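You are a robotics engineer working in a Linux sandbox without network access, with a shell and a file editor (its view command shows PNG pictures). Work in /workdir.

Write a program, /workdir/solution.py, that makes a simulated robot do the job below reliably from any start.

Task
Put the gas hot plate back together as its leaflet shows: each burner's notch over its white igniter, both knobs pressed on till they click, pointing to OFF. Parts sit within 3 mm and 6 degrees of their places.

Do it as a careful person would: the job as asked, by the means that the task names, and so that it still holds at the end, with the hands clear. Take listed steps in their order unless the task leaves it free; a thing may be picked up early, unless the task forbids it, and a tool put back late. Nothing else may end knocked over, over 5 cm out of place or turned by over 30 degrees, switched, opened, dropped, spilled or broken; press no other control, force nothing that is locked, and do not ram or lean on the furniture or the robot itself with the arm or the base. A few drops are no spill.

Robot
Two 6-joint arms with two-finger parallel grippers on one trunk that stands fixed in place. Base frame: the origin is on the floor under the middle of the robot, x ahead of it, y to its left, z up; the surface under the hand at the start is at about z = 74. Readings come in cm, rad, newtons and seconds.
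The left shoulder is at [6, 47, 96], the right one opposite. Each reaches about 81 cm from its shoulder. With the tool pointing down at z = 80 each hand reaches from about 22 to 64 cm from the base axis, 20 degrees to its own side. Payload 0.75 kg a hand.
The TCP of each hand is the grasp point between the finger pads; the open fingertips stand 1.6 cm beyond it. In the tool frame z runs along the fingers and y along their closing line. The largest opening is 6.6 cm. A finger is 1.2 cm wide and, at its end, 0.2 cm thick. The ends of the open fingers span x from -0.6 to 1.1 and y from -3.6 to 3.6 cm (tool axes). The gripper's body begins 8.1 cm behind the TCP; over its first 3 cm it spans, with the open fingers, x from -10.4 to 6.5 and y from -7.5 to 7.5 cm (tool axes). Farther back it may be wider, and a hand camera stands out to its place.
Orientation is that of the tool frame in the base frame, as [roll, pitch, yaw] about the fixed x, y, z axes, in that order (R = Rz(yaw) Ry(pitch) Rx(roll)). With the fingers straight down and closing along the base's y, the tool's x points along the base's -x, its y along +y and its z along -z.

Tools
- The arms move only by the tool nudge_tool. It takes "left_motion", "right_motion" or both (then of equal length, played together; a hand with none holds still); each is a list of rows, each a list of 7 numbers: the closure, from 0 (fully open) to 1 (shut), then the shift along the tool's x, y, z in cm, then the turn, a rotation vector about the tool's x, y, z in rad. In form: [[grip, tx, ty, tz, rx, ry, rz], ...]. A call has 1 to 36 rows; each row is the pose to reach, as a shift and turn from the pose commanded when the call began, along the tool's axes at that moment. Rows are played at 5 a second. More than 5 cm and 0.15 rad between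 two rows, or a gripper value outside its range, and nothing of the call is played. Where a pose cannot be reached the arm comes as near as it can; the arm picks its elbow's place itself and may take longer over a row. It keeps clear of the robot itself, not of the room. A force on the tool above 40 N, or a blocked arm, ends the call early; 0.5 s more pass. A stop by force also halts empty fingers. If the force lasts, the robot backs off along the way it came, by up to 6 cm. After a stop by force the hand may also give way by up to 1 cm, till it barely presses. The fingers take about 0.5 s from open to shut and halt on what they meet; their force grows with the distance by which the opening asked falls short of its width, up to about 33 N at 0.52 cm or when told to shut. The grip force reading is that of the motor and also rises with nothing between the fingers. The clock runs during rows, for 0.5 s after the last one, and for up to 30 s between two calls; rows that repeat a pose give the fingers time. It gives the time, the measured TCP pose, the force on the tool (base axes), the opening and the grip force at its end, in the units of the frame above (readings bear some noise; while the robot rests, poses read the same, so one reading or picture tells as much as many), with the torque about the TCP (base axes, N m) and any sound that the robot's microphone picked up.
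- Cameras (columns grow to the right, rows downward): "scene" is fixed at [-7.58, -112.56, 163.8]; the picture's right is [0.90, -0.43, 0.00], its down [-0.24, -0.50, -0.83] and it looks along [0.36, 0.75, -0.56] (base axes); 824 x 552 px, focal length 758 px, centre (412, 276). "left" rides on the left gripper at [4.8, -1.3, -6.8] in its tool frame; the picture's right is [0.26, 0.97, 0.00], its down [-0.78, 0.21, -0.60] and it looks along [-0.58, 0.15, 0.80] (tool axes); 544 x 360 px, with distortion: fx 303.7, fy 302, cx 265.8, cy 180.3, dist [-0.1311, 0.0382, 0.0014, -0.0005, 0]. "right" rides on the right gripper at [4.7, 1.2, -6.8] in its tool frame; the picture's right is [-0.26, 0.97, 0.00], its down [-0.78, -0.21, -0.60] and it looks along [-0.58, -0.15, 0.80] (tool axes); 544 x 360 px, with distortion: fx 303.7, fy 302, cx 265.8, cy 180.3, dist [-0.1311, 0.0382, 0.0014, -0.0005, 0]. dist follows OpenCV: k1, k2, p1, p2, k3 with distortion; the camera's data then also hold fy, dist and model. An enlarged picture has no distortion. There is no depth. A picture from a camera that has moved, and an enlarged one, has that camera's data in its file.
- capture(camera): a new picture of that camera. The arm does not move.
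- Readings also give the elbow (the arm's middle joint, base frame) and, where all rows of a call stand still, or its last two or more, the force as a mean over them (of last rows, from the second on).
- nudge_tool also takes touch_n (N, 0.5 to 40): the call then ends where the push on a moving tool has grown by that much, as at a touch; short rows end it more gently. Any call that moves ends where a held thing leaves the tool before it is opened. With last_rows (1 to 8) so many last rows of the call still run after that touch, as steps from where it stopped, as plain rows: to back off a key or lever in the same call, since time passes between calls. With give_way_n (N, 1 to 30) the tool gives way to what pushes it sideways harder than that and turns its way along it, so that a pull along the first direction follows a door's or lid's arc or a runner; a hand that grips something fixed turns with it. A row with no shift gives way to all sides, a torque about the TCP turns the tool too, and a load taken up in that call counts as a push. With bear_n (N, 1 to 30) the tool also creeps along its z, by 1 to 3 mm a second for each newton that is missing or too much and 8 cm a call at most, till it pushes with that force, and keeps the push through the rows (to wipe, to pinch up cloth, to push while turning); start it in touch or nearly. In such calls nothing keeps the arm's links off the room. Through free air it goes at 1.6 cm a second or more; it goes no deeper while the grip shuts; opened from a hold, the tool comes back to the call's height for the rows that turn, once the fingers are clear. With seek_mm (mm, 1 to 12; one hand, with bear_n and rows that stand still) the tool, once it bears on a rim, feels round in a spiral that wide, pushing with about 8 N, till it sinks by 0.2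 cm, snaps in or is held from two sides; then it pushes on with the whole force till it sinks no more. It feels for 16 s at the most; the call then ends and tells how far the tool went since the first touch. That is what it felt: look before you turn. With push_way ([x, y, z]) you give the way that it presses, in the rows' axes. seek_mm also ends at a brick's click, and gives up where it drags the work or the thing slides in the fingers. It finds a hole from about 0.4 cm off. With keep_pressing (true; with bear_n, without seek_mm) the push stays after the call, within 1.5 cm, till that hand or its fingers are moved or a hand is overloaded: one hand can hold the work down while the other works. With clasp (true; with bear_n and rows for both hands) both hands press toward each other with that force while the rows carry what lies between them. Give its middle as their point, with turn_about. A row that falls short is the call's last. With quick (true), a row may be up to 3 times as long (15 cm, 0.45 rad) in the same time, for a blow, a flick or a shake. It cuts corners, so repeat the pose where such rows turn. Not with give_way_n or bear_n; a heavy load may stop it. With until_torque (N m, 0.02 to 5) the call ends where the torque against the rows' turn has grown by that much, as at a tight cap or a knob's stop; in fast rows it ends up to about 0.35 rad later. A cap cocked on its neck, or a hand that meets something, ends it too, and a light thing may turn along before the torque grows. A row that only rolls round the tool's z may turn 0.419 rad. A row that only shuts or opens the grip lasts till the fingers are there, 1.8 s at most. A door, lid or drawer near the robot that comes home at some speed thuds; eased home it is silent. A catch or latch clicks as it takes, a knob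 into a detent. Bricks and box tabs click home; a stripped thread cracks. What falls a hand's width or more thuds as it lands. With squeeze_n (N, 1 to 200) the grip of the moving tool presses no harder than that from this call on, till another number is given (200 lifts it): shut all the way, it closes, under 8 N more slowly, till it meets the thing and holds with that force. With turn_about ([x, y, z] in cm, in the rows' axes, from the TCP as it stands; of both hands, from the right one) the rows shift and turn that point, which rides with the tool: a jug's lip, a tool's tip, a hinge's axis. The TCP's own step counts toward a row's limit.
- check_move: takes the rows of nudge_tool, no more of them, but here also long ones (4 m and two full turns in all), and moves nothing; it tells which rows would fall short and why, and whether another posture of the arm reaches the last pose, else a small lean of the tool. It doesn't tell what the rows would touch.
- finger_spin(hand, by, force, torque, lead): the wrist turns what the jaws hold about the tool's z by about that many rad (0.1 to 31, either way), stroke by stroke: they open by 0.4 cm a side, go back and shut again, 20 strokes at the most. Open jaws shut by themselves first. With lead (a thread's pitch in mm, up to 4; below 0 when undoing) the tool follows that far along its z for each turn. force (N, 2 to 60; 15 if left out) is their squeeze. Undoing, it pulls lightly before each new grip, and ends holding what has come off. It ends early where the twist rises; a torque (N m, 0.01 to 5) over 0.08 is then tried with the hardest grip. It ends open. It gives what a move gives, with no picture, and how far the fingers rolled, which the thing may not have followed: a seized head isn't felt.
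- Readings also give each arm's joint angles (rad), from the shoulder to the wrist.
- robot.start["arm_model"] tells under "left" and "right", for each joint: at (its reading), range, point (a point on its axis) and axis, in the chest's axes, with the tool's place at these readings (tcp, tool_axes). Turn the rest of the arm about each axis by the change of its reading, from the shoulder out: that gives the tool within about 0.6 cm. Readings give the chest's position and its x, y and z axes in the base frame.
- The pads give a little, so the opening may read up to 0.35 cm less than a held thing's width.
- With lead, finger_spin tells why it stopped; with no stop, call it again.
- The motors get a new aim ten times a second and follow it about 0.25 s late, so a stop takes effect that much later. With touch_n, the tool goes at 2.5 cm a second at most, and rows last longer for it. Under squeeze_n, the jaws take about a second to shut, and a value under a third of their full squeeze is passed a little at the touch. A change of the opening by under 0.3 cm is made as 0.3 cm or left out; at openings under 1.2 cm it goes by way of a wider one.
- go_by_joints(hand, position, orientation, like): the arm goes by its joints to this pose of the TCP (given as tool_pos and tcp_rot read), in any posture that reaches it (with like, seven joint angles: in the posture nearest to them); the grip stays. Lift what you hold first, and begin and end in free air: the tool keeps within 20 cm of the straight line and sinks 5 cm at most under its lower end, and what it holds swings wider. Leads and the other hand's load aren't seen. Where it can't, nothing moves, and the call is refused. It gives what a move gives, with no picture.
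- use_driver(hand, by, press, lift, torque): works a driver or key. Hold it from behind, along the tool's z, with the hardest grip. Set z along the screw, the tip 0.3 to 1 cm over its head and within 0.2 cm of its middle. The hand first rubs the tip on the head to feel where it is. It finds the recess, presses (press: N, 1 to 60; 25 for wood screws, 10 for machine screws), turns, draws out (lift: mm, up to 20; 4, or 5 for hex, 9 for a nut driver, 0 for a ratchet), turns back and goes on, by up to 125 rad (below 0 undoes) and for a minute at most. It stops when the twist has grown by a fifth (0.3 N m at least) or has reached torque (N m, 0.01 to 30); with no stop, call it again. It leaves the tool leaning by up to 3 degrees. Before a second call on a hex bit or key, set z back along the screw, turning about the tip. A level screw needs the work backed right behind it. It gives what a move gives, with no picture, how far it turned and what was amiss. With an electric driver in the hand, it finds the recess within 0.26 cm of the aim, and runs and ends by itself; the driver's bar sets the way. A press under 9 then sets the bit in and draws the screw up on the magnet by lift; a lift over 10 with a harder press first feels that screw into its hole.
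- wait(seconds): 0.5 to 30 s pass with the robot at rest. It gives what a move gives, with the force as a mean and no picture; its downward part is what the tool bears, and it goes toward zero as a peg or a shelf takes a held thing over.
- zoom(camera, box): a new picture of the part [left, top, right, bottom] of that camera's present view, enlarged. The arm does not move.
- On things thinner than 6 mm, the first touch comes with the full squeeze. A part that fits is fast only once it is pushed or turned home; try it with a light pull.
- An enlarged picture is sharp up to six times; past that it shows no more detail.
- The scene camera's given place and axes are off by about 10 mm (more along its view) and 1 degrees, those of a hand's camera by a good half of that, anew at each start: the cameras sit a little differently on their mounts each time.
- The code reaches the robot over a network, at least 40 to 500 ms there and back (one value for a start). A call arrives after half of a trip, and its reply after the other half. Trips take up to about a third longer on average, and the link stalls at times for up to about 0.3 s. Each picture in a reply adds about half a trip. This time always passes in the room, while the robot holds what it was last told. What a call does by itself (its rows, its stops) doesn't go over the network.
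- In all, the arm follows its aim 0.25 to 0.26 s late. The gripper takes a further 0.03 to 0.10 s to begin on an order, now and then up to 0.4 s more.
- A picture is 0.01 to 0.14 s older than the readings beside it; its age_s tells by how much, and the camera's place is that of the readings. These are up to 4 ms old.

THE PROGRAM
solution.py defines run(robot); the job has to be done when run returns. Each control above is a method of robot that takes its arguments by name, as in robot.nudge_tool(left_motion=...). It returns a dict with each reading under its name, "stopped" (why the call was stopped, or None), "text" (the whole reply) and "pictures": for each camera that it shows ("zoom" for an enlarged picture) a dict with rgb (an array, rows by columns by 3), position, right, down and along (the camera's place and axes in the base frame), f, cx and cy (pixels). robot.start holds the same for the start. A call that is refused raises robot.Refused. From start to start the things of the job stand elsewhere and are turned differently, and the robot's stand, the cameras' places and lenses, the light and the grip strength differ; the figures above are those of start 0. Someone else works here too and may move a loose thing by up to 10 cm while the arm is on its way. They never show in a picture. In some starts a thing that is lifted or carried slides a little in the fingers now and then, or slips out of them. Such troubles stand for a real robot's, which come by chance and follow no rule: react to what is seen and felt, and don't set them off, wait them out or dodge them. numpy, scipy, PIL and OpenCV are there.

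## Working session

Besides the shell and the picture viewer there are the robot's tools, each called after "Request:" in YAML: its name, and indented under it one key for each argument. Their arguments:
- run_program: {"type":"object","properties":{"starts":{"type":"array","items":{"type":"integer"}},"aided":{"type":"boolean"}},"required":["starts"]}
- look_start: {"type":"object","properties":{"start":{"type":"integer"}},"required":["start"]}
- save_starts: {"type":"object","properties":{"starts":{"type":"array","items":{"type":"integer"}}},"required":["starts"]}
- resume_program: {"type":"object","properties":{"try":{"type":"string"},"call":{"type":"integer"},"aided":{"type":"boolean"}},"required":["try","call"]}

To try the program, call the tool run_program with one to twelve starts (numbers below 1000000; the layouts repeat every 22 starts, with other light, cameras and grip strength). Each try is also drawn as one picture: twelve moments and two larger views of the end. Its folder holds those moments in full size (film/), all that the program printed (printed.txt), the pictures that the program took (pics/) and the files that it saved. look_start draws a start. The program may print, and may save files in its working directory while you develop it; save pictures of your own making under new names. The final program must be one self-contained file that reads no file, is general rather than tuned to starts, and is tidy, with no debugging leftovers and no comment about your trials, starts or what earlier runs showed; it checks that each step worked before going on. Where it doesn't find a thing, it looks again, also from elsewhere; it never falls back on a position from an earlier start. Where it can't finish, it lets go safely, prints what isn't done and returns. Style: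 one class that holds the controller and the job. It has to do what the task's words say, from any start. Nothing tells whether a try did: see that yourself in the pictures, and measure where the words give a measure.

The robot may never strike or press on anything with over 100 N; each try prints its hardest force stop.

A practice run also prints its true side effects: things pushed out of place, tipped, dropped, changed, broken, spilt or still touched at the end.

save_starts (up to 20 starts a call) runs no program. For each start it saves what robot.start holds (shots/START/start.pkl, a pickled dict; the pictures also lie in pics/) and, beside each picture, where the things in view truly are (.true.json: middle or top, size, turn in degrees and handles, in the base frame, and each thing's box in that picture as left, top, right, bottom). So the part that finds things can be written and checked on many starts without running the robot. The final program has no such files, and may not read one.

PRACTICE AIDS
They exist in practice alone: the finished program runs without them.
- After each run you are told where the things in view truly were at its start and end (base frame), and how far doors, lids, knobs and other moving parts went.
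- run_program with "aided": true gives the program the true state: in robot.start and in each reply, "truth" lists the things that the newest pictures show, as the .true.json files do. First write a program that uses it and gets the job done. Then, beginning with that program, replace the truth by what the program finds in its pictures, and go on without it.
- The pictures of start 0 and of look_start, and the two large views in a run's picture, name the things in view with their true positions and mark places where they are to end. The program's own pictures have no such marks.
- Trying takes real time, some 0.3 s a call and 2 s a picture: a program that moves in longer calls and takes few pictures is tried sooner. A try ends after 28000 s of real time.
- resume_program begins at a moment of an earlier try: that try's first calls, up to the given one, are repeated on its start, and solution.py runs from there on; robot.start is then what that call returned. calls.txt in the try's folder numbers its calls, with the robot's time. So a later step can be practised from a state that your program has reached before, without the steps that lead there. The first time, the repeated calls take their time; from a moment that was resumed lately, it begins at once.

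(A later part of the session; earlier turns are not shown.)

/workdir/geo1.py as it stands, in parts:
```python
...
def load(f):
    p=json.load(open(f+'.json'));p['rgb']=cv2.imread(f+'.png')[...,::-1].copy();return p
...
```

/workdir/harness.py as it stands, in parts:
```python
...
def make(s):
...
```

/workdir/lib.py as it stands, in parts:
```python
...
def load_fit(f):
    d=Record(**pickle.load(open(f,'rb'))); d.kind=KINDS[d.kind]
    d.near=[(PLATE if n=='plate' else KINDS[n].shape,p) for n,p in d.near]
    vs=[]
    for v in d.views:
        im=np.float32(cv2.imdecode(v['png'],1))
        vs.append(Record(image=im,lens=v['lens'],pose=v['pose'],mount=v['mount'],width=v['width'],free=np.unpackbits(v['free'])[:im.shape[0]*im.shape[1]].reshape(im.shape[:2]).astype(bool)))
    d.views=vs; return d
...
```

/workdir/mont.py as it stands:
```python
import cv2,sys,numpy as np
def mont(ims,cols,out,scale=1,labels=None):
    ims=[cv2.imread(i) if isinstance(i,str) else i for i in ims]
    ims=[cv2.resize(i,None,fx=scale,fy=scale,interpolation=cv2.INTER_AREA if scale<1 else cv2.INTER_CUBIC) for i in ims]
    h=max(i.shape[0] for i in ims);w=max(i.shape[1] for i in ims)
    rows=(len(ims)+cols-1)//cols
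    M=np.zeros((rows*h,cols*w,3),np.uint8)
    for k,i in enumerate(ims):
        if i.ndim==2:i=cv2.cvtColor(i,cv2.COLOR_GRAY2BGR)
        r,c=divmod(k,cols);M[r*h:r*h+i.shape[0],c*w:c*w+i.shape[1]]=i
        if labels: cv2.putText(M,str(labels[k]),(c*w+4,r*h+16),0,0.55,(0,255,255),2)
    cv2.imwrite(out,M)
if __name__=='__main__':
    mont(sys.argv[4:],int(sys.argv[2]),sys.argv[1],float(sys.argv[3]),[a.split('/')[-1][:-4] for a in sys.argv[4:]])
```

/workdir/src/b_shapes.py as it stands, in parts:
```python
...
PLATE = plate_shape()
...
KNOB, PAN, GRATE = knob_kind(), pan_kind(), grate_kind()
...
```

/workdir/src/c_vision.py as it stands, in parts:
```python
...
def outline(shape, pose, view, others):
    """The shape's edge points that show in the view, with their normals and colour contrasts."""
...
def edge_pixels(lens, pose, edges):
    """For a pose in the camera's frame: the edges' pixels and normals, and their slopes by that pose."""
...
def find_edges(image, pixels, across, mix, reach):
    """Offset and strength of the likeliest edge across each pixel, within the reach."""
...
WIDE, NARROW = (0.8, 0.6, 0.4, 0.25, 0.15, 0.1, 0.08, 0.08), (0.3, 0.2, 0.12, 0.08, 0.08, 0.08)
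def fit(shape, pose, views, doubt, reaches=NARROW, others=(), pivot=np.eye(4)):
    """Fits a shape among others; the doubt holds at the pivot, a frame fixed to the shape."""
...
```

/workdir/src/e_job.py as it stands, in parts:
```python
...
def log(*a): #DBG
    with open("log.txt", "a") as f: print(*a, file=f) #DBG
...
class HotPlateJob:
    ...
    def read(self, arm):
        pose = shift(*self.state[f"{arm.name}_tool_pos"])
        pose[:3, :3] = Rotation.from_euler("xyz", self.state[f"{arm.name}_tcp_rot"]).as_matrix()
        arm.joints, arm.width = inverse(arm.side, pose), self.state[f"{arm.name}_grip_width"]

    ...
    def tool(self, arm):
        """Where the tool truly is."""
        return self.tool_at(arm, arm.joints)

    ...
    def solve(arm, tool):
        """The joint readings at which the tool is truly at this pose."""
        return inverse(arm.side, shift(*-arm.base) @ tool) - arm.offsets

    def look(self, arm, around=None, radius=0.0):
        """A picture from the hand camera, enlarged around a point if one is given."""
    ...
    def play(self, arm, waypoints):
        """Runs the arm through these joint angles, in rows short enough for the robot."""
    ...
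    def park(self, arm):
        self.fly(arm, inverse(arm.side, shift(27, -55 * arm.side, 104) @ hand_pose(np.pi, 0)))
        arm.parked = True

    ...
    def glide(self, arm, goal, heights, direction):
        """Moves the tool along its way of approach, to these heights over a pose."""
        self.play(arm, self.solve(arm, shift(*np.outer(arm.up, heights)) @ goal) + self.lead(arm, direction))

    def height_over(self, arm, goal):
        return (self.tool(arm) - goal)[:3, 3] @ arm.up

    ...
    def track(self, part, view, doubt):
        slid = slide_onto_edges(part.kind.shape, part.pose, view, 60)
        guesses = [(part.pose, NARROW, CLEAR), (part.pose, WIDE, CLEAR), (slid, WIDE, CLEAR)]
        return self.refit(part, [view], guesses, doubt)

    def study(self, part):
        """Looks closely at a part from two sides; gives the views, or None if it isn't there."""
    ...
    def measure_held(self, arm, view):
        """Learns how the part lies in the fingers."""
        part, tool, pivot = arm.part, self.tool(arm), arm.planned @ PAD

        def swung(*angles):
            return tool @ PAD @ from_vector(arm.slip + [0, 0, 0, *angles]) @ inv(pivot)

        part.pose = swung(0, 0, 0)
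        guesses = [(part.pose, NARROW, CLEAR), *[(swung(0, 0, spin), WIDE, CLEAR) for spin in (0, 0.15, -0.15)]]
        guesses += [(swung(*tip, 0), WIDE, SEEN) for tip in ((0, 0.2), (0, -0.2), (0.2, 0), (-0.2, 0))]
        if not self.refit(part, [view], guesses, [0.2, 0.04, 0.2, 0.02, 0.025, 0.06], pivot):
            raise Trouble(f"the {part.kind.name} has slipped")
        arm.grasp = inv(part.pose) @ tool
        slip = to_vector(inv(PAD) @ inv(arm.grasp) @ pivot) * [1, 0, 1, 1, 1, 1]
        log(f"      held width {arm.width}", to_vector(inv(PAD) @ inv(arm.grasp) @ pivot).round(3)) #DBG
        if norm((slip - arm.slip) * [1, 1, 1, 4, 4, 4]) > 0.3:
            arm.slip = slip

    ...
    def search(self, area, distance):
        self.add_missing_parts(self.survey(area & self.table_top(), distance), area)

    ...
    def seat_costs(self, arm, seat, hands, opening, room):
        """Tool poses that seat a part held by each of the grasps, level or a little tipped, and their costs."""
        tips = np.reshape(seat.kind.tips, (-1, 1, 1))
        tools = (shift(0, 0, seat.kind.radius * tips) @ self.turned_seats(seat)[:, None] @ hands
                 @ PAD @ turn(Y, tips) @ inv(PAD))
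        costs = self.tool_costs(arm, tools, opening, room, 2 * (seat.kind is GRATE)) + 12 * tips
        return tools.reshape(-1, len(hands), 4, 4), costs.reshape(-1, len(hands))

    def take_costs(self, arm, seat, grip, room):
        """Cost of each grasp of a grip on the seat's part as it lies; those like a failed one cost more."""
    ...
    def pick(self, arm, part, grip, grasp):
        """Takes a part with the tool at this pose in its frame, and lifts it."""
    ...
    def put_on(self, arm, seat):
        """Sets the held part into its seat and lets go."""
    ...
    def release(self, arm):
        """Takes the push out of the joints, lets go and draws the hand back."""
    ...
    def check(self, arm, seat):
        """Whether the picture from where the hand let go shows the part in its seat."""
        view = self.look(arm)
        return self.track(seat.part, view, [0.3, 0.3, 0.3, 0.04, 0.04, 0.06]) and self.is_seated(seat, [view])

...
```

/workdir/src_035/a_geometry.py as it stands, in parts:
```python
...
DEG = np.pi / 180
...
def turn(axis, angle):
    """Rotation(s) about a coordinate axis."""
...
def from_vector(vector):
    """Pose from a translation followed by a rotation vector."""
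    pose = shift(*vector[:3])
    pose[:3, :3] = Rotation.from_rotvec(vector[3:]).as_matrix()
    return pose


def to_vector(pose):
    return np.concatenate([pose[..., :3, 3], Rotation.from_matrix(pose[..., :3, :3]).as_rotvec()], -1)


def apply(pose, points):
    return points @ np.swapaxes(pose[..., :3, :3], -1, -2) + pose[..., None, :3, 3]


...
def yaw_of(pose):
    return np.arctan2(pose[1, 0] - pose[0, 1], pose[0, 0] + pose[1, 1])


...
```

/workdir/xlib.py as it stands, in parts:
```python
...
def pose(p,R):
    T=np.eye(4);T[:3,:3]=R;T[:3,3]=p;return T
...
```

View /workdir/v/a.png

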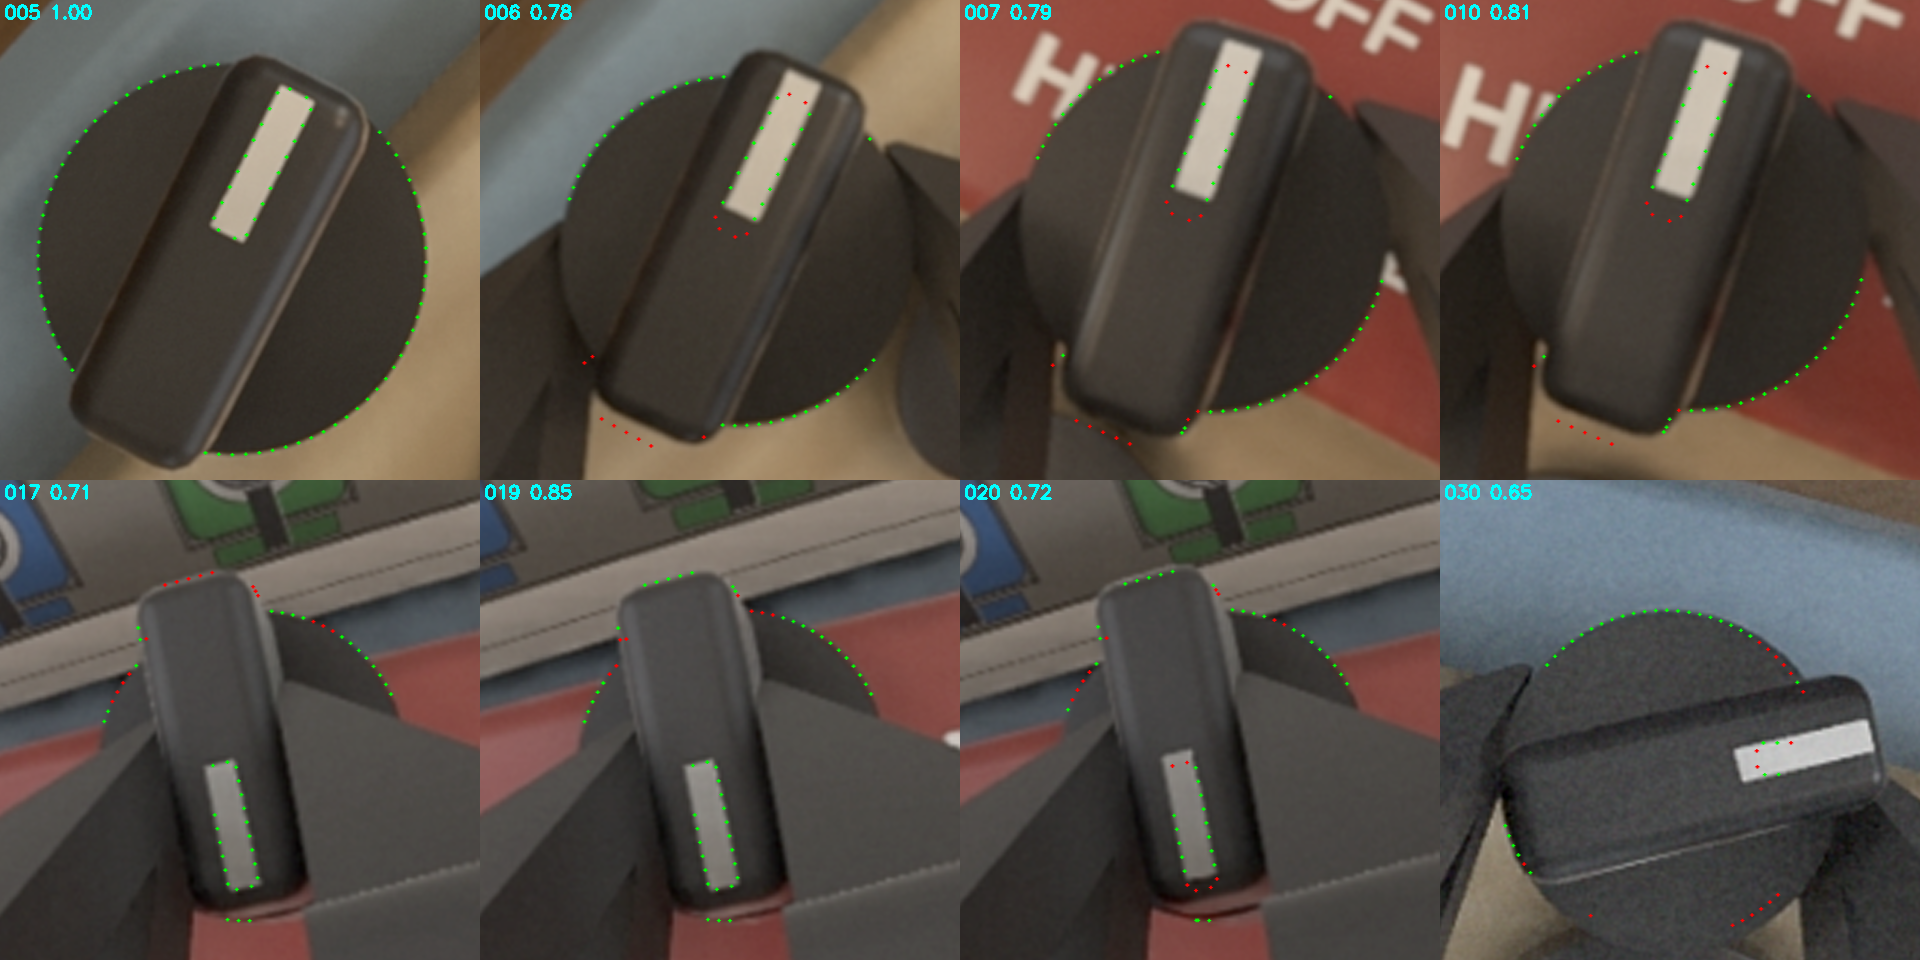

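```bash
cd /workdir; cat > k3.py <<'EOF'
from lib import *
import sys,re
for run in sys.argv[1:]:
  out=[]; n=0
  for f in sorted(glob.glob(run+'/fit*.pkl')):
    d=pickle.load(open(f,'rb'))
    if d['kind']!='knob' or np.allclose(d['pivot'],np.eye(4)): continue
    d=load_fit(f); b=d.found; n+=1
    doubt=[0.25,0.04,0.25,0.02,0.12,0.06]
    sw=lambda *v: d.guess@d.pivot@from_vector(np.array(v,float))@inv(d.pivot)
    gs=[(d.guess,NARROW),(d.guess,WIDE)]+[(sw(0,0,0,0,0,a),WIDE) for a in (.15,-.15)]+[(sw(0,0,0,0,a,0),WIDE) for a in (.2,-.2)]
    best=None
    for k,(g,re_) in enumerate(gs):
        r=fit(KNOB.shape,g,d.views,doubt,re_,d.near,d.pivot); r.k=k; r.score*=min(r.count/20,1)
        if best is None or r.score>best.score+0.02: best=r
        if best.score>0.92: break
    v=to_vector(inv(b.pose@d.pivot)@best.pose@d.pivot)
    if abs(best.score-b.score)>0.04 or np.abs(v[3:]).max()>0.025 or best.score<0.8: out.append(f"{f[-7:-4]}:{b.score:.2f}>{best.score:.2f}k{best.k} p{v[4]/DEG:.0f} z{v[2]:.2f}")
  print(run,n,' | '.join(out))
EOF
python k3.py runs/035_* runs/025_*
```

```text
runs/035_start1 10 005:0.74>0.87k5 p-7 z-0.00
runs/035_start11 13 006:0.78>0.77k0 p2 z-0.00 | 007:0.79>0.75k0 p-6 z-0.02 | 008:0.79>0.75k0 p1 z-0.01 | 009:0.79>0.77k0 p1 z-0.00 | 010:0.81>0.76k0 p1 z-0.00 | 017:0.84>0.89k2 p-1 z-0.01
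runs/035_start13 9 020:0.92>0.96k5 p-1 z-0.04
runs/035_start6 10 007:0.96>1.00k0 p1 z0.01 | 008:0.96>1.00k0 p1 z0.01 | 009:0.96>1.00k0 p1 z0.02 | 016:0.54>0.68k1 p-5 z0.16
runs/035_start7 20 011:0.44>0.44k2 p-0 z-0.01 | 017:0.71>0.71k0 p-0 z-0.00 | 020:0.72>0.70k0 p-3 z0.06 | 021:0.78>0.82k0 p-3 z0.08 | 022:0.74>0.78k0 p-3 z0.09 | 023:0.80>0.84k0 p-3 z0.09 | 030:0.62>0.70k3 p7 z-0.13
runs/035_start9 8 005:0.97>1.00k0 p-1 z-0.00 | 006:0.97>1.00k0 p-1 z-0.00 | 007:0.97>1.00k0 p-1 z-0.00 | 008:0.97>1.00k0 p-1 z-0.00
runs/025_start1 11 005:0.73>0.87k5 p-7 z0.01 | 022:0.61>0.70k0 p-2 z0.06 | 023:0.65>0.70k0 p-2 z0.03
runs/025_start11 8 007:0.80>0.87k5 p-7 z-0.05 | 008:0.86>0.87k5 p2 z0.03 | 011:0.89>0.84k0 p-1 z-0.01 | 013:0.89>0.84k0 p-1 z-0.02
runs/025_start2 10 018:0.68>0.68k3 p0 z0.00 | 019:0.80>0.79k0 p0 z-0.00 | 020:0.79>0.78k0 p-0 z0.00 | 021:0.78>0.78k0 p0 z-0.00 | 022:0.78>0.78k0 p0 z-0.00
runs/025_start20 10 017:0.76>0.87k5 p-8 z-0.07 | 018:0.81>0.94k5 p-8 z0.11 | 019:0.85>0.92k5 p-9 z0.02 | 020:0.85>0.90k5 p-9 z0.09 | 021:0.78>0.92k5 p-9 z0.12
runs/025_start7 3 
runs/025_start9 5 007:0.90>0.96k4 p1 z-0.01 | 008:0.85>0.91k4 p1 z-0.02 | 009:0.87>0.92k0 p1 z-0.01
```

```bash
cd /workdir; cat > k4.py <<'EOF'
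from lib import *
import sys,re
for f in sys.argv[1:]:
    d=load_fit(f); b=d.found; out=[]
    sw=lambda *v: b.pose@d.pivot@from_vector(np.array(v,float))@inv(d.pivot)
    for a in np.arange(-.3,.31,.05):
        r=fit(KNOB.shape,sw(0,0,0,0,a,0),d.views,[0.25,0.04,0.25,0.02,0.03,0.06],NARROW,d.near,d.pivot)
        v=to_vector(inv(b.pose@d.pivot)@r.pose@d.pivot)
        out.append(f"{a/DEG:.0f}>{v[4]/DEG:.0f}:{r.score:.2f}")
    print(f[5:],' '.join(out))
EOF
python k4.py runs/035_start11/fit00[678].pkl runs/035_start7/fit02[01].pkl runs/035_start7/fit030.pkl runs/025_start2/fit019.pkl runs/025_start20/fit019.pkl runs/035_start6/fit016.pkl runs/035_start1/fit005.pkl
```

```text
035_start11/fit006.pkl -17>-17:0.52 -14>-14:0.64 -11>-11:0.71 -9>-8:0.62 -6>-6:0.79 -3>-2:0.80 -0>0:0.79 3>3:0.77 6>5:0.67 9>8:0.40 11>11:0.49 14>14:0.39 17>17:0.42
035_start11/fit007.pkl -17>-17:0.45 -14>-14:0.47 -11>-11:0.49 -9>-8:0.61 -6>-6:0.81 -3>-3:0.73 -0>0:0.81 3>2:0.69 6>5:0.69 9>8:0.48 11>11:0.36 14>14:0.35 17>17:0.29
035_start11/fit008.pkl -17>-18:0.46 -14>-14:0.45 -11>-11:0.48 -9>-8:0.59 -6>-6:0.81 -3>-2:0.72 -0>0:0.81 3>3:0.68 6>5:0.68 9>8:0.51 11>11:0.41 14>14:0.40 17>17:0.31
035_start7/fit020.pkl -17>-17:0.31 -14>-14:0.33 -11>-11:0.44 -9>-8:0.54 -6>-6:0.70 -3>-3:0.74 -0>-0:0.72 3>3:0.71 6>5:0.60 9>8:0.50 11>11:0.55 14>14:0.50 17>17:0.46
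035_start7/fit021.pkl -17>-17:0.31 -14>-14:0.30 -11>-11:0.30 -9>-8:0.49 -6>-5:0.74 -3>-3:0.82 -0>-0:0.77 3>3:0.66 6>5:0.58 9>8:0.43 11>11:0.41 14>14:0.47 17>17:0.43
035_start7/fit030.pkl -17>-17:0.45 -14>-14:0.44 -11>-11:0.50 -9>-8:0.54 -6>-6:0.56 -3>-3:0.61 -0>-0:0.67 3>3:0.58 6>6:0.54 9>9:0.51 11>11:0.52 14>14:0.43 17>17:0.38
025_start2/fit019.pkl -17>-17:0.84 -14>-14:0.68 -11>-12:0.83 -9>-8:0.68 -6>-5:0.71 -3>-2:0.88 -0>-0:0.81 3>1:0.75 6>6:0.43 9>8:0.38 11>12:0.41 14>14:0.27 17>17:0.41
025_start20/fit019.pkl -17>-17:0.46 -14>-14:0.85 -11>-11:0.84 -9>-9:0.92 -6>-6:0.87 -3>-3:0.77 -0>0:0.77 3>3:0.56 6>6:0.46 9>9:0.40 11>11:0.42 14>14:0.39 17>17:0.44
035_start6/fit016.pkl -17>-17:0.25 -14>-14:0.24 -11>-11:0.36 -9>-9:0.30 -6>-5:0.58 -3>-3:0.57 -0>-0:0.55 3>3:0.58 6>6:0.56 9>8:0.54 11>11:0.44 14>14:0.38 17>17:0.22
035_start1/fit005.pkl -17>-17:0.63 -14>-14:0.68 -11>-11:0.88 -9>-8:0.88 -6>-6:0.90 -3>-3:0.83 -0>-0:0.73 3>3:0.66 6>6:0.61 9>8:0.57 11>11:0.56 14>14:0.45 17>17:0.44
```

```bash
cd /workdir; cat > ex1.py <<'EOF'
    seat = job.seats[0]
    part = seat.part
    for a in job.arms: job.park(a)
    part.pose = part.pose @ turn(Z, 11 * DEG)
    def state(tag):
        log("STATE", tag, to_vector(inv(job.plate @ seat.pose) @ part.pose).round(3), round(yaw_of(inv(job.plate @ seat.pose) @ part.pose) / DEG, 1))
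    def take():
        job.study(part); state("studied")
        g = KNOB.grips[0]
        room = job.room(part)
        arm, c = min(((a, job.take_costs(a, seat, g, room)) for a in job.arms), key=lambda p: p[1].min())
        grasp = g.hands[c.argmin()]
        log("lean", np.arcsin(grasp[2, 0]) / DEG, c.min())
        rise = job.rise; job.rise = lambda *a: None
        job.pick(arm, part, g, grasp); job.rise = rise
        state("held")
        return arm
    arm = take()
    start = job.tool(arm); axis = part.pose.copy(); aim0 = arm.aim - job.solve(arm, start)
    for a in (-4, -8, -12, -16, -20):
        job.play(arm, [job.solve(arm, axis @ turn(Z, a * DEG) @ inv(axis) @ start) + aim0] * 2)
        view = job.look(arm); job.track(part, view, [0.3, 0.3, 0.3, 0.04, 0.04, 0.1])
        log("TURN", a, round(yaw_of(job.tool(arm) @ inv(start)) / DEG, 1), job.state[arm.name + "_torque"], job.state[arm.name + "_ft_force"]); state("turning")
        if yaw_of(inv(job.plate @ seat.pose) @ part.pose) < 1 * DEG: break
    job.release(arm)
    arm = take()
    goal = job.tool(arm)
    try:
        for h in np.arange(0.5, 4.1, 0.5):
            job.glide(arm, goal, [h - 0.25, h], -1)
            log("PULL", h, round(job.height_over(arm, goal), 2), arm.width, job.state[arm.name + "_ft_force"])
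            if job.height_over(arm, goal) > 1.5: break
        job.measure_held(arm, job.look(arm)); state("pulled")
        job.put_on(arm, seat); log(job.check(arm, seat))
    except Trouble as t:
        log("TROUBLE", t)
    job.release(arm)
    job.study(part); state("end")
    return
EOF
python mkres.py runs/035_start11 1 ex1.py
```

```text
resume 035_start11 call 226
```

Request:
resume_program:
  try: "035_start11"
  call: 226

```text
start 11: the program ran to its end; ended at 1215 s after 86 calls; force stops 12, the hardest at 40 N; side effects: none; picture: runs/039_start11/film.png
truly, at the start (base frame, cm): gas hot plate middle [56.5, -4.9, 79.1], turned -89.0 degrees; drip pan middle [36.7, 32.8, 75.9], turned -70.0 degrees; large burner middle [34.7, 13.2, 76.2], turned 33.0 degrees; large burner cap middle [38.1, 4.8, 75.8], turned -89.0 degrees; burner grate middle [58.3, 29.1, 77.3], turned -92.0 degrees; drip pan middle [40.6, -44.7, 75.9], turned -107.0 degrees; small burner middle [36.9, -25.8, 76.2], turned -85.0 degrees; small burner cap middle [40.9, -15.4, 75.8], turned -88.0 degrees; burner grate middle [63.1, -33.6, 76.7], turned 6.0 degrees; burner knob middle [31.3, 3.0, 76.0], turned 20.0 degrees; burner knob middle [31.5, -6.5, 76.0], turned 28.0 degrees; hot plate board middle [50.2, -5.0, 74.6], turned -89.0 degrees
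truly, at the end (base frame, cm): gas hot plate middle [55.7, -4.5, 79.1], turned -88.0 degrees; drip pan middle [36.7, 32.9, 75.9], turned -70.0 degrees; large burner cap middle [38.1, 4.8, 75.8], turned -89.0 degrees; burner grate middle [58.3, 29.2, 77.3], turned -92.0 degrees; drip pan middle [40.6, -44.7, 75.9], turned -107.0 degrees; small burner middle [36.9, -25.7, 76.2], turned -85.0 degrees; small burner cap middle [41.0, -15.4, 75.8], turned -88.0 degrees; burner grate middle [63.1, -33.5, 76.7], turned 6.0 degrees; burner knob middle [46.3, 4.6, 82.4], turned -76.0 degrees; burner knob middle [31.5, -6.5, 76.0], turned 27.0 degrees; hot plate board middle [50.3, -5.0, 74.6], turned -89.0 degrees; soap dispenser leaflet middle [81.9, -7.0, 87.3], turned -90.0 degrees
```

```bash
cd /workdir; grep -v "fit[0-9]" runs/039_start11/log.txt | sed 's/ err \[.*//' | awk '{$1=$1};1' | cut -c1-120 | grep -v "^lower\|^settle" | sed 's/held width/h/'
```

```text
STATE studied [ 0.04 -0.012 -0.089 -0. 0. 0.212] 12.1
lean 28.0 1.2842540241494635
at grasp [-0.052 0.056 0.067 0.001 0.004 -0.004]
width 1.09
h 1.09 [ 0.04 0.015 -0.143 -0.002 -0.007 0.002]
STATE held [0.027 0.005 0.077 0.001 0.002 0.211] 12.1
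TURN -4 -2.4 [0.26, 0.12, 0.75] [5.2, -12.4, 9.3]
STATE turning [ 0.037 -0.01 0.105 0.001 0.005 0.213] 12.2
TURN -8 -6.0 [0.46, 0.04, 0.87] [5.2, -13.0, 9.2]
STATE turning [ 0.04 -0.014 0.096 0.004 0.004 0.213] 12.2
TURN -12 -10.1 [0.5, -0.01, 0.94] [4.2, -11.0, 9.6]
STATE turning [ 0.049 -0.016 0.076 0.004 0.002 0.213] 12.2
TURN -16 -13.7 [0.53, 0.15, 1.12] [5.3, -12.8, 9.0]
STATE turning [ 0.061 -0.008 0.072 0.004 0.001 0.213] 12.2
TURN -20 -17.1 [0.62, 0.12, 1.26] [5.5, -12.5, 7.9]
STATE turning [ 0.067 -0.008 0.07 0.002 0.003 0.213] 12.2
STATE studied [ 0.049 -0.024 -0.069 -0. 0. 0.184] 10.6
lean 28.0 1.2115966166007717
at grasp [-0.042 0.026 -0.026 0.002 0.004 -0.003]
width 1.09
h 1.09 [ 0.057 0.013 -0.04 -0.002 -0.004 0.001]
STATE held [ 0.054 -0.029 0.053 -0.002 0.001 0.207] 11.9
PULL 0.5 0.06 1.09 [8.3, -11.4, -13.2]
PULL 1.0 0.07 1.09 [1.0, 3.5, -18.4]
PULL 1.5 0.1 1.09 [1.5, 1.3, -20.9]
PULL 2.0 0.22 1.09 [-1.5, 6.3, -22.7]
PULL 2.5 0.48 1.09 [-1.8, 6.2, -23.7]
PULL 3.0 0.59 1.09 [-0.2, 2.5, -24.8]
PULL 3.5 0.71 1.09 [3.1, -1.8, -26.4]
PULL 4.0 0.93 1.09 [9.0, -10.0, -27.0]
h 1.09 [ 0.061 0.025 -0.026 -0.006 -0.006 -0.024]
STATE pulled [-0.569 0.32 0.939 0.012 0.044 0.236] 13.5
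place tip 0 [ 0.99 0.76 1.22 -0.59 0.89 -1.92]
STOP stopped in row 8 (left hand): the force on the tool passed its limit at 40 N (the readings are from after the stop)
STOP stopped in row 6 (left hand): the force on the tool passed its limit at 40 N (the readings are from after the stop)
STOP stopped in row 5 (left hand): the force on the tool passed its limit at 40 N (the readings are from after the stop)
STOP stopped in row 5 (left hand): the force on the tool passed its limit at 40 N (the readings are from after the stop)
STOP stopped in row 4 (left hand): the force on the tool passed its limit at 40 N (the readings are from after the stop)
STOP stopped in row 4 (left hand): the force on the tool passed its limit at 40 N (the readings are from after the stop)
STOP stopped in row 4 (left hand): the force on the tool passed its limit at 40 N (the readings are from after the stop)
STOP stopped in row 4 (left hand): the force on the tool passed its limit at 40 N (the readings are from after the stop)
STOP stopped in row 4 (left hand): the force on the tool passed its limit at 40 N (the readings are from after the stop)
STOP stopped in row 4 (left hand): the force on the tool passed its limit at 40 N (the readings are from after the stop)
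STOP stopped in row 4 (left hand): the force on the tool passed its limit at 40 N (the readings are from after the stop)
STOP stopped in row 4 (left hand): the force on the tool passed its limit at 40 N (the readings are from after the stop)
TROUBLE the left arm is blocked
STATE end [-0.957 0.239 -0.034 -0. 0. 0.188] 10.8
```

```bash
cd /workdir; cat > k5.py <<'EOF'
import re,sys
for f in sys.argv[1:]:
    out=[]; knob=False
    for l in open(f+'/log.txt'):
        if l.startswith('=='): knob='knob' in l
        if not knob: continue
        if m:=re.search(r'plan cost (\S+) (\w)\w+ w(\S+) lean (\S+)',l): tag=f"{m[2]}w{m[3]}L{m[4]}"; last=None; yaw=None
        if m:=re.search(r'\] knob .* yaw (\S+)',l): yaw=m[1]
        if m:=re.search(r'press (\S+) \[(.*?)\] \[(.*)\]',l): last=m
        if 'snap' in l: tag+='!'
        if 'seat error' in l and last: out.append(f"{tag} aim{last[1]} d[{' '.join(last[2].split())}] Fz{last[3].split()[-1]} yaw {l.split()[-1]}"); last=None
    print(f[5:],' | '.join(out))
EOF
python k5.py runs/035_* runs/025_* runs/024_*; cat > p7.py <<'EOF'
exec(open('harness.py').read())
for s in map(int,sys.argv[1:]):
    job=make(s); out=[]
    for seat in job.seats[:2]:
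        seat.part=next(p for p in job.parts if p.kind is KNOB); g=KNOB.grips[0]; room=job.room(seat.part)
        cs=[(job.seat_costs(a,seat,g.hands,g.opening,room)[1].min(0)+g.costs,a) for a in job.arms]
        c,a=min(cs,key=lambda p:p[0].min()); out.append(f"{a.name[0]}{c.min():.1f}L{np.arcsin(g.hands[c.argmin()][2,0])/DEG:.0f}")
    print(s,*out,end=' | ')
EOF
python p7.py $(seq 0 21)
```

```text
035_start1 rw1.2L43! aim-2.83 d[0.16 0.09 -0.12] Fz24.5 yaw -0.1 | rw1.2L13! aim-1.45 d[0.06 0.06 -0.11] Fz19.8 yaw 0.1
035_start11 rw3.4L31! aim-3.47 d[0.48 0.42 -0.33] Fz27.1 yaw 2.2 | rw3.4L19 aim-2.8 d[0.1 0.34 -0.3] Fz34.6 yaw 0.2 | rw1.2L10! aim-1.46 d[0.01 0.02 -0.13] Fz23.6 yaw -0.6
035_start13 rw3.4L34! aim-1.66 d[0.12 0.18 -0.08] Fz17.9 yaw 0.9 | rw3.4L-8! aim-1.41 d[0.03 0.05 -0.07] Fz23.9 yaw 0.1
035_start6 lw1.2L22! aim-1.97 d[0.16 -0.09 -0.03] Fz19.0 yaw -0.3 | rw1.2L22! aim-1.56 d[0.1 0.09 -0.01] Fz16.9 yaw 0.1
035_start7 rw1.2L40! aim-2.3 d[0.11 0.08 -0.05] Fz24.7 yaw 0.3 | lw1.2L46! aim-2.47 d[0.18 -0.13 -0.] Fz21.2 yaw -0.1
035_start9 lw3.4L31! aim-1.68 d[0.07 -0.14 -0.17] Fz20.6 yaw 1.9 | rw1.2L10! aim-1.28 d[0.04 0.01 -0.09] Fz20.7 yaw -0.8
025_start1 rw1.2L43! aim-2.66 d[0.16 0.07 -0.11] Fz22.5 yaw -0.3 | rw1.2L13! aim-1.42 d[0.18 0.04 -0.02] Fz20.6 yaw 0.0
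025_start11 lw1.2L16! aim-1.68 d[0.12 -0.02 -0.05] Fz20.8 yaw 0.3
025_start2 lw1.2L4! aim-1.0 d[-0. -0. -0.06] Fz16.6 yaw -0.7 | rw3.4L19! aim-1.92 d[0.05 0.17 -0.15] Fz25.4 yaw -2.4
025_start20 rw3.4L25! aim-2.8 d[0.23 0.42 -0.34] Fz24.1 yaw -0.9
025_start7 rw3.4L31! aim-2.68 d[0.19 0.09 -0.15] Fz27.5 yaw -1.1
025_start9 lw3.4L16! aim-0.96 d[0.05 -0.06 -0.02] Fz17.5 yaw -1.5
024_start0 lw1.2L-20! aim-2.27 d[0.09 -0.11 -0.07] Fz26.6 yaw 1.1 | lw1.2L-20!! aim-1.53 d[0.09 0.08 -0.08] Fz22.1 yaw 0.6
024_start1 lw1.2L-20!!! aim-2.52 d[0.14 0.09 -0.19] Fz23.3 yaw 0.3 | lw1.2L-20!!!! aim-1.51 d[0.1 0.04 -0.06] Fz18.5 yaw -0.2
024_start18 lw1.2L-20!!!!! aim-1.9 d[0.1 -0.07 -0.1] Fz23.0 yaw 0.1 | lw1.2L-20!!!!!! aim-1.79 d[0.04 0.03 -0.17] Fz27.5 yaw -1.1
024_start7 lw1.2L-20!!!!!!! aim-2.4 d[0.13 0.08 -0.1] Fz23.8 yaw -0.0
0 l0.9L25 r0.2L13 | 1 r3.4L46 r0.3L16 | 2 l0.2L7 r0.4L19 | 3 l0.9L25 r0.7L22 | 4 l0.7L22 r0.3L4 | 5 l0.2L13 r0.3L16 | 6 l1.7L34 r0.7L22 | 7 r1.9L37 l3.2L46 | 8 l0.9L25 r0.3L4 | 9 l0.5L19 r0.3L4 | 10 l0.3L16 r0.7L22 | 11 l0.9L25 r0.2L13 | 12 l1.1L28 r0.3L4 | 13 r1.3L31 r0.2L4 | 14 r1.2L28 r0.3L4 | 15 l0.7L22 r0.3L16 | 16 l0.9L25 r0.2L13 | 17 l0.2L7 r1.7L34 | 18 l1.2L28 r0.2L7 | 19 l0.2L4 r0.9L25 | 20 r1.6L34 r0.3L4 | 21 l0.2L13 r1.3L31 | 
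```

```bash
cd /workdir; sed -n 408,470p runs/035_start7/log.txt | grep -v "^ *lower\|held width" | sed 's/ err \[.*//' | awk '{$1=$1};1' | cut -c1-90 | paste -sd'|'; cat > e8.py <<'EOF'
from lib import *
import sys
ims=[]
for f in sys.argv[2:]:
    d=load_fit(f); v=d.views[-1]; near=d.near[:-1]+[(d.kind.shape,d.found.pose)]
    r=fit(PLATE,d.near[-1][1],[v],[.1]*3+[.002]*3,NARROW,near); pose=r.pose
    e=outline(PLATE,pose,v,near)
    px,ac,_=edge_pixels(v.lens,inv(v.pose)@pose,e)
    sc=v.lens.focal[0]/np.median(apply(inv(v.pose)@pose,e.points)[:,2])
    off,st=find_edges(v.image,px,ac,e.mix,np.clip(.08*sc,2,40))
    ok=(np.abs(off)<max(.9,.045*sc))&(st>3)
    S=1.3
    im=cv2.resize((255*(v.image[...,::-1]/255.)**0.7).astype(np.uint8),None,fx=S,fy=S,interpolation=cv2.INTER_CUBIC)
    for p,o in zip((px+.5)*S-.5,ok): cv2.circle(im,tuple(np.round(p*16).astype(int)),24,(0,255,0) if o else (255,0,0),-1,cv2.LINE_AA,4)
    cv2.putText(im,f[-7:-4]+' %.2f'%r.score,(4,18),0,.6,(255,255,0),2); ims.append(im)
n=int(sys.argv[1])
while len(ims)%n: ims.append(0*ims[0])
cv2.imwrite('v/a.png',np.vstack([np.hstack(ims[i:i+n]) for i in range(0,len(ims),n)]))
EOF
```

```text
[fit108] grate 0.98 155 n1 [ 58.13 -33.87 75.35] tilt 0.2 yaw 80.0|settle 2 miss 0.09 h 0.04|at grasp [-0.057 0.12 -0.046 -0.001 0.001 0.001]|width 0.78|[fit109] grate 0.98 43 n1 [ 57.99 -33.73 78.37] tilt 0.6 yaw 80.0|place tip 0 [ 0.65 0.63 1.38 -0.14 1.08 -2.48]|[fit110] grate 0.81 25 n1 [ 51.15 -10.78 85.87] tilt 0.7 yaw 178.6|plate 0.52 24 [ 0.002 -0.035 -0.011 -0. 0. -0. ]|[fit111] grate 0.89 31 n1 [ 51.21 -10.72 83.45] tilt 0.6 yaw 178.5|plate 0.53 27 [-0.022 -0.049 -0.01 -0. 0. -0. ]|settle 0 miss 0.23 h 0.90|[fit112] grate 0.92 34 n1 [ 51.11 -10.91 82.7 ] tilt 0.4 yaw 178.7|plate 0.35 16 [ 0.001 -0.026 0.005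 0. -0. -0. ]|plate 0.38 15 [ 0.004 -0.026 0.006 0. 0. -0. ]|TROUBLE the hot plate was not found|settle 0 miss 0.44 h 0.87|settle 1 miss 0.17 h 0.32|[fit113] grate 0.91 635 n1 [ 54.39 -32.76 75.39] tilt 0.3 yaw 82.4|[fit114] grate 0.88 607 n1 [ 54.38 -32.77 75.4 ] tilt 0.0 yaw 82.4|plan cost 1.0 right w0.8 lean 7 None [inf 1.]|[fit115] grate 0.98 130 n1 [ 54.44 -32.83 75.34] tilt 0.1 yaw 82.5|[fit116] grate 0.98 114 n1 [ 54.4 -32.83 75.37] tilt 0.1 yaw 82.4|settle 0 miss 0.19 h 0.41|[fit117] grate 0.99 110 n1 [ 54.42 -32.81 75.36] tilt 0.2 yaw 82.6|settle 1 miss 0.10 h -0.05|at grasp [ 0.037 -0.03 0.047 -0.007 0.001 -0.002]|width 0.78|[fit118] grate 0.95 37 n1 [ 54.53 -32.55 78.38] tilt 0.5 yaw 82.3|place tip 0 [0.7 0.62 1.39 0.05 1.08 2.19]|[fit119] grate 0.97 35 n1 [ 51.12 -10.95 85.49] tilt 0.6 yaw 178.5|plate 0.53 9 [-0.059 -0.011 0.008 0. -0. 0. ]|[fit120] grate 0.89 33 n1 [ 51.19 -10.61 83.34] tilt 0.8 yaw 178.4|plate 0.00 0 [ 0. -0. 0. 0. 0. 0.]|plate 0.00 0 [ 0. -0. 0. 0. 0. 0.]|FOLLOWED plate [54.22 -1.45 80.91] 178.52051769600257|place tip 0 [0.7 0.63 1.38 0.05 1.09 2.19]|[fit121] grate 0.97 35 n1 [ 51.11 -10.75 85.54] tilt 0.1 yaw 178.3|plate 0.90 18 [ 0.047 -0.073 0.01 0. 0. -0. ]|[fit122] grate 0.89 34 n1 [ 51.21 -10.55 83.46] tilt 0.5 yaw 178.5|plate 0.33 4 [ 0.013 0.012 0.001 0. -0. -0. ]|plate 0.33 4 [ 0.013 0.012 0.001 0. -0. -0. ]|TROUBLE the hot plate is no longer where it stood|settle 0 miss 0.53 h 0.81|settle 1 miss 0.22 h 0.39
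```

```bash
cd /workdir; ls; wc -l src/*.py; cat src/a_geometry.py
```

```text
ba.py
e1.py
e2.py
e3.py
e4.py
e5.py
e6.py
e7.py
e8.py
ex1.py
fing0.py
geo0.py
geo1.py
geo2.py
geo3.py
geo4.py
geo5.py
geo6.py
geo7.py
geo8.py
harness.py
k1.py
k2.py
k3.py
k4.py
k5.py
kin0.py
kin1.py
lg.sh
lib.py
mkres.py
models.py
mont.py
o1.txt
o2.txt
p1.py
p2.py
p3.py
p4.py
p5.py
p6.py
p7.py
parts.py
pics
runs
s1.py
s2.py
s3.py
shots
sl.py
solution.py
src
src_025
src_035
start0
summ.py
t1.py
v
vis0.py
vw.py
x1.py
x2.py
x3.py
x4.py
x_common.py
xlib.py
xlook.py
  165 src/a_geometry.py
  196 src/b_shapes.py
  217 src/c_vision.py
  143 src/d_maps.py
  883 src/e_job.py
 1604 total
"""Puts the gas hot plate together: knobs, drip pans, burners, caps and grates.

Lengths are in cm and angles in rad; poses are 4 x 4 matrices. Things are measured by fitting
the outlines of simple solid models to the pictures of the hand cameras.
"""
import pickle, sys #DBG
import re
from contextlib import suppress
from itertools import product
from types import SimpleNamespace as Record

import cv2
import numpy as np
from numpy.linalg import inv, norm
from scipy.ndimage import gaussian_filter1d, maximum_filter1d
from scipy.optimize import least_squares
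from scipy.spatial.transform import Rotation

X, Y, Z = range(3)
DEG = np.pi / 180


# ---------------------------------------------------------------- poses

def turn(axis, angle):
    """Rotation(s) about a coordinate axis."""
    angle = np.asarray(angle, float)
    i, j = (axis + 1) % 3, (axis + 2) % 3
    pose = np.zeros(angle.shape + (4, 4))
    pose[..., axis, axis] = pose[..., 3, 3] = 1
    pose[..., i, i] = pose[..., j, j] = np.cos(angle)
    pose[..., j, i], pose[..., i, j] = np.sin(angle), -np.sin(angle)
    return pose


def shift(x, y, z):
    """Translation(s)."""
    offset = np.stack(np.broadcast_arrays(x, y, z), -1)
    pose = np.tile(np.eye(4), offset.shape[:-1] + (1, 1))
    pose[..., :3, 3] = offset
    return pose


def from_vector(vector):
    """Pose from a translation followed by a rotation vector."""
    pose = shift(*vector[:3])
    pose[:3, :3] = Rotation.from_rotvec(vector[3:]).as_matrix()
    return pose


def to_vector(pose):
    return np.concatenate([pose[..., :3, 3], Rotation.from_matrix(pose[..., :3, :3]).as_rotvec()], -1)


def apply(pose, points):
    return points @ np.swapaxes(pose[..., :3, :3], -1, -2) + pose[..., None, :3, 3]


def unit(vectors):
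    return vectors / (norm(vectors, axis=-1, keepdims=True) + 1e-12)


def tilt_of(pose):
    return np.arccos(np.clip(pose[2, 2], -1, 1))


def yaw_of(pose):
    return np.arctan2(pose[1, 0] - pose[0, 1], pose[0, 0] + pose[1, 1])


def grid(*axes):
    """All combinations of the given values, as one flat array for each axis."""
    return [a.ravel() for a in np.meshgrid(*axes, indexing="ij")]


def ring(radius, z, count):
    angle = (np.arange(count) + 0.5) * 2 * np.pi / count
    return np.c_[radius * np.cos(angle), radius * np.sin(angle), np.full(count, z)]


# ---------------------------------------------------------------- the robot's build

LEFT, RIGHT = -1, 1
UPPER_ARM, ELBOW_SET, FOREARM, HAND = np.hypot(30, 6), np.arctan2(6, 30), 30.0, 20.0
JOINT_LOW = np.array([-3.054, -1.815, ELBOW_SET, -3.054, 0.0, -3.054])
JOINT_HIGH = np.array([3.054, 1.221, 2.6, 3.054, 2.199, 3.054])
FULL_OPENING = 6.59
PAD_X, TIP_Z = 0.4, 1.6
SAG, FRICTION = DEG * np.array([[0, 1.6, 0.7, 0, -0.3, 0], [0.15, 1.2, 0.35, 0.2, 0.1, 0.2]])
HEAVY_SAG = DEG * np.array([0, 0.9, 0.2, 0, 0, 0])
LIFTING_REACH = 55.0
PLATFORM_X, PLATFORM_Z = 19.0, 85.5
MOUNT = {LEFT: from_vector([4.77, -1.27, -6.83, -0.544, -0.419, 1.265]),
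         RIGHT: from_vector([4.77, 1.27, -6.83, -0.449, -0.582, 1.760])}


def shoulder(side):
    return np.array([6.0, -47.0 * side, 96.0])


def forward(side, joints):
    """Tool pose(s) for the six joint angles."""
    waist, lift, elbow, roll, pitch, spin = np.moveaxis(joints, -1, 0)
    return (shift(*shoulder(side)) @ turn(Z, side * waist) @ turn(Y, lift) @ shift(6, 0, 30)
            @ turn(Y, elbow) @ shift(0, 0, FOREARM)
            @ turn(Z, side * roll) @ turn(Y, pitch) @ turn(Z, side * spin) @ shift(0, 0, HAND))


def inverse(side, pose):
    """Joint angles for tool pose(s); out of reach, the elbow comes out straight."""
    wrist = pose[..., :3, 3] - HAND * pose[..., :3, 2] - shoulder(side)
    span = np.clip(norm(wrist, axis=-1), 5, UPPER_ARM + FOREARM - 1e-9)
    bend = np.pi - np.arccos((UPPER_ARM ** 2 + FOREARM ** 2 - span ** 2) / (2 * UPPER_ARM * FOREARM))
    waist = np.arctan2(wrist[..., 1], wrist[..., 0])
    lift = (np.arctan2(norm(wrist[..., :2], axis=-1), wrist[..., 2]) - ELBOW_SET
            - np.arctan2(FOREARM * np.sin(bend), UPPER_ARM + FOREARM * np.cos(bend)))
    rest = turn(Y, -(lift + bend + ELBOW_SET)) @ turn(Z, -waist) @ pose
    return np.stack([side * waist, lift, bend + ELBOW_SET,
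                     side * np.arctan2(rest[..., 1, 2], rest[..., 0, 2]),
                     np.arccos(np.clip(rest[..., 2, 2], -1, 1)),
                     side * np.arctan2(rest[..., 2, 1], -rest[..., 2, 0])], -1)


def strain(joints):
    """Cost of a posture: it grows near the joints' limits and is infinite too close to them."""
    room = np.minimum(joints - JOINT_LOW, JOINT_HIGH - joints) - [0.1, 0.06, 0.35, 0.1, 0.25, 0.07]
    cost = (np.exp(-np.abs(room) / [0.1, 0.1, 0.22, 0.1, 0.15, 0.06]) * [1, 2, 5, 1, 2, 1]).sum(-1)
    return np.where((room > 0).all(-1), cost, np.inf)


def too_far_to_lift(joints):
    """Whether the wrist is so far out that the shoulder can hold a heavy part but not raise it."""
    lift, elbow = joints[..., 1], joints[..., 2]
    return UPPER_ARM * np.sin(lift + ELBOW_SET) + FOREARM * np.sin(lift + elbow) > LIFTING_REACH


def hand_pose(heading, lean):
    """Fingers down and leaning toward the heading, which is also the camera's side."""
    return turn(Z, heading) @ turn(Y, -np.asarray(lean)) @ turn(X, np.pi)


def finger_points(opening, sign, lengths):
    """Points on the four long edges of a finger, at these lengths behind its tip."""
    return np.array([[x + widening * back, sign * (opening / 2 + y + slope * back), 1.44 - back]
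                     for back in lengths
                     for x, widening in ((0.913, 0.198), (-0.084, -0.353))
                     for y, slope in ((0.0, 0.096), (0.163, 0.442))])


def hand_hull(side, opening):
    """Points on the hand (tool frame) and the room to keep under each."""
    tips = [finger_points(opening, sign, [1.44 - TIP_Z, 0.7]) for sign in (1, -1)]
    body = [finger_points(opening, sign, [1.6, 2.6, 3.6, 4.6]) for sign in (1, -1)]
    body += [np.c_[tuple(grid(*block))] for block in (
        ([-2.5, 0, 2.6], np.outer([1, -1], opening / 2 + np.array([1, 2.5, 4])), [-3.5, -6]),
        ([-2.5, 2.5], np.linspace(-7.5, 7.5, 7), [-8.1, -11]),
        ([-3, 3], [-3, 3], [-15, -20]),
        ([3.5, 6.5], 1.3 * side + np.array([-2, 0, 2]), [-5.8, -9]),
        ([-5, -7.5], [-2.3, 0, 2.3], [-8.1]),
        ([-10.4], [-2.3, 0, 2.3], [-9.4]),
        ([-11.2], [-2.3, 0, 2.3], [-11.7]))]
    tips, body = np.vstack(tips), np.vstack(body)
    return np.vstack([tips, body]), np.r_[np.full(len(tips), 0.05), np.full(len(body), 0.6)]
```

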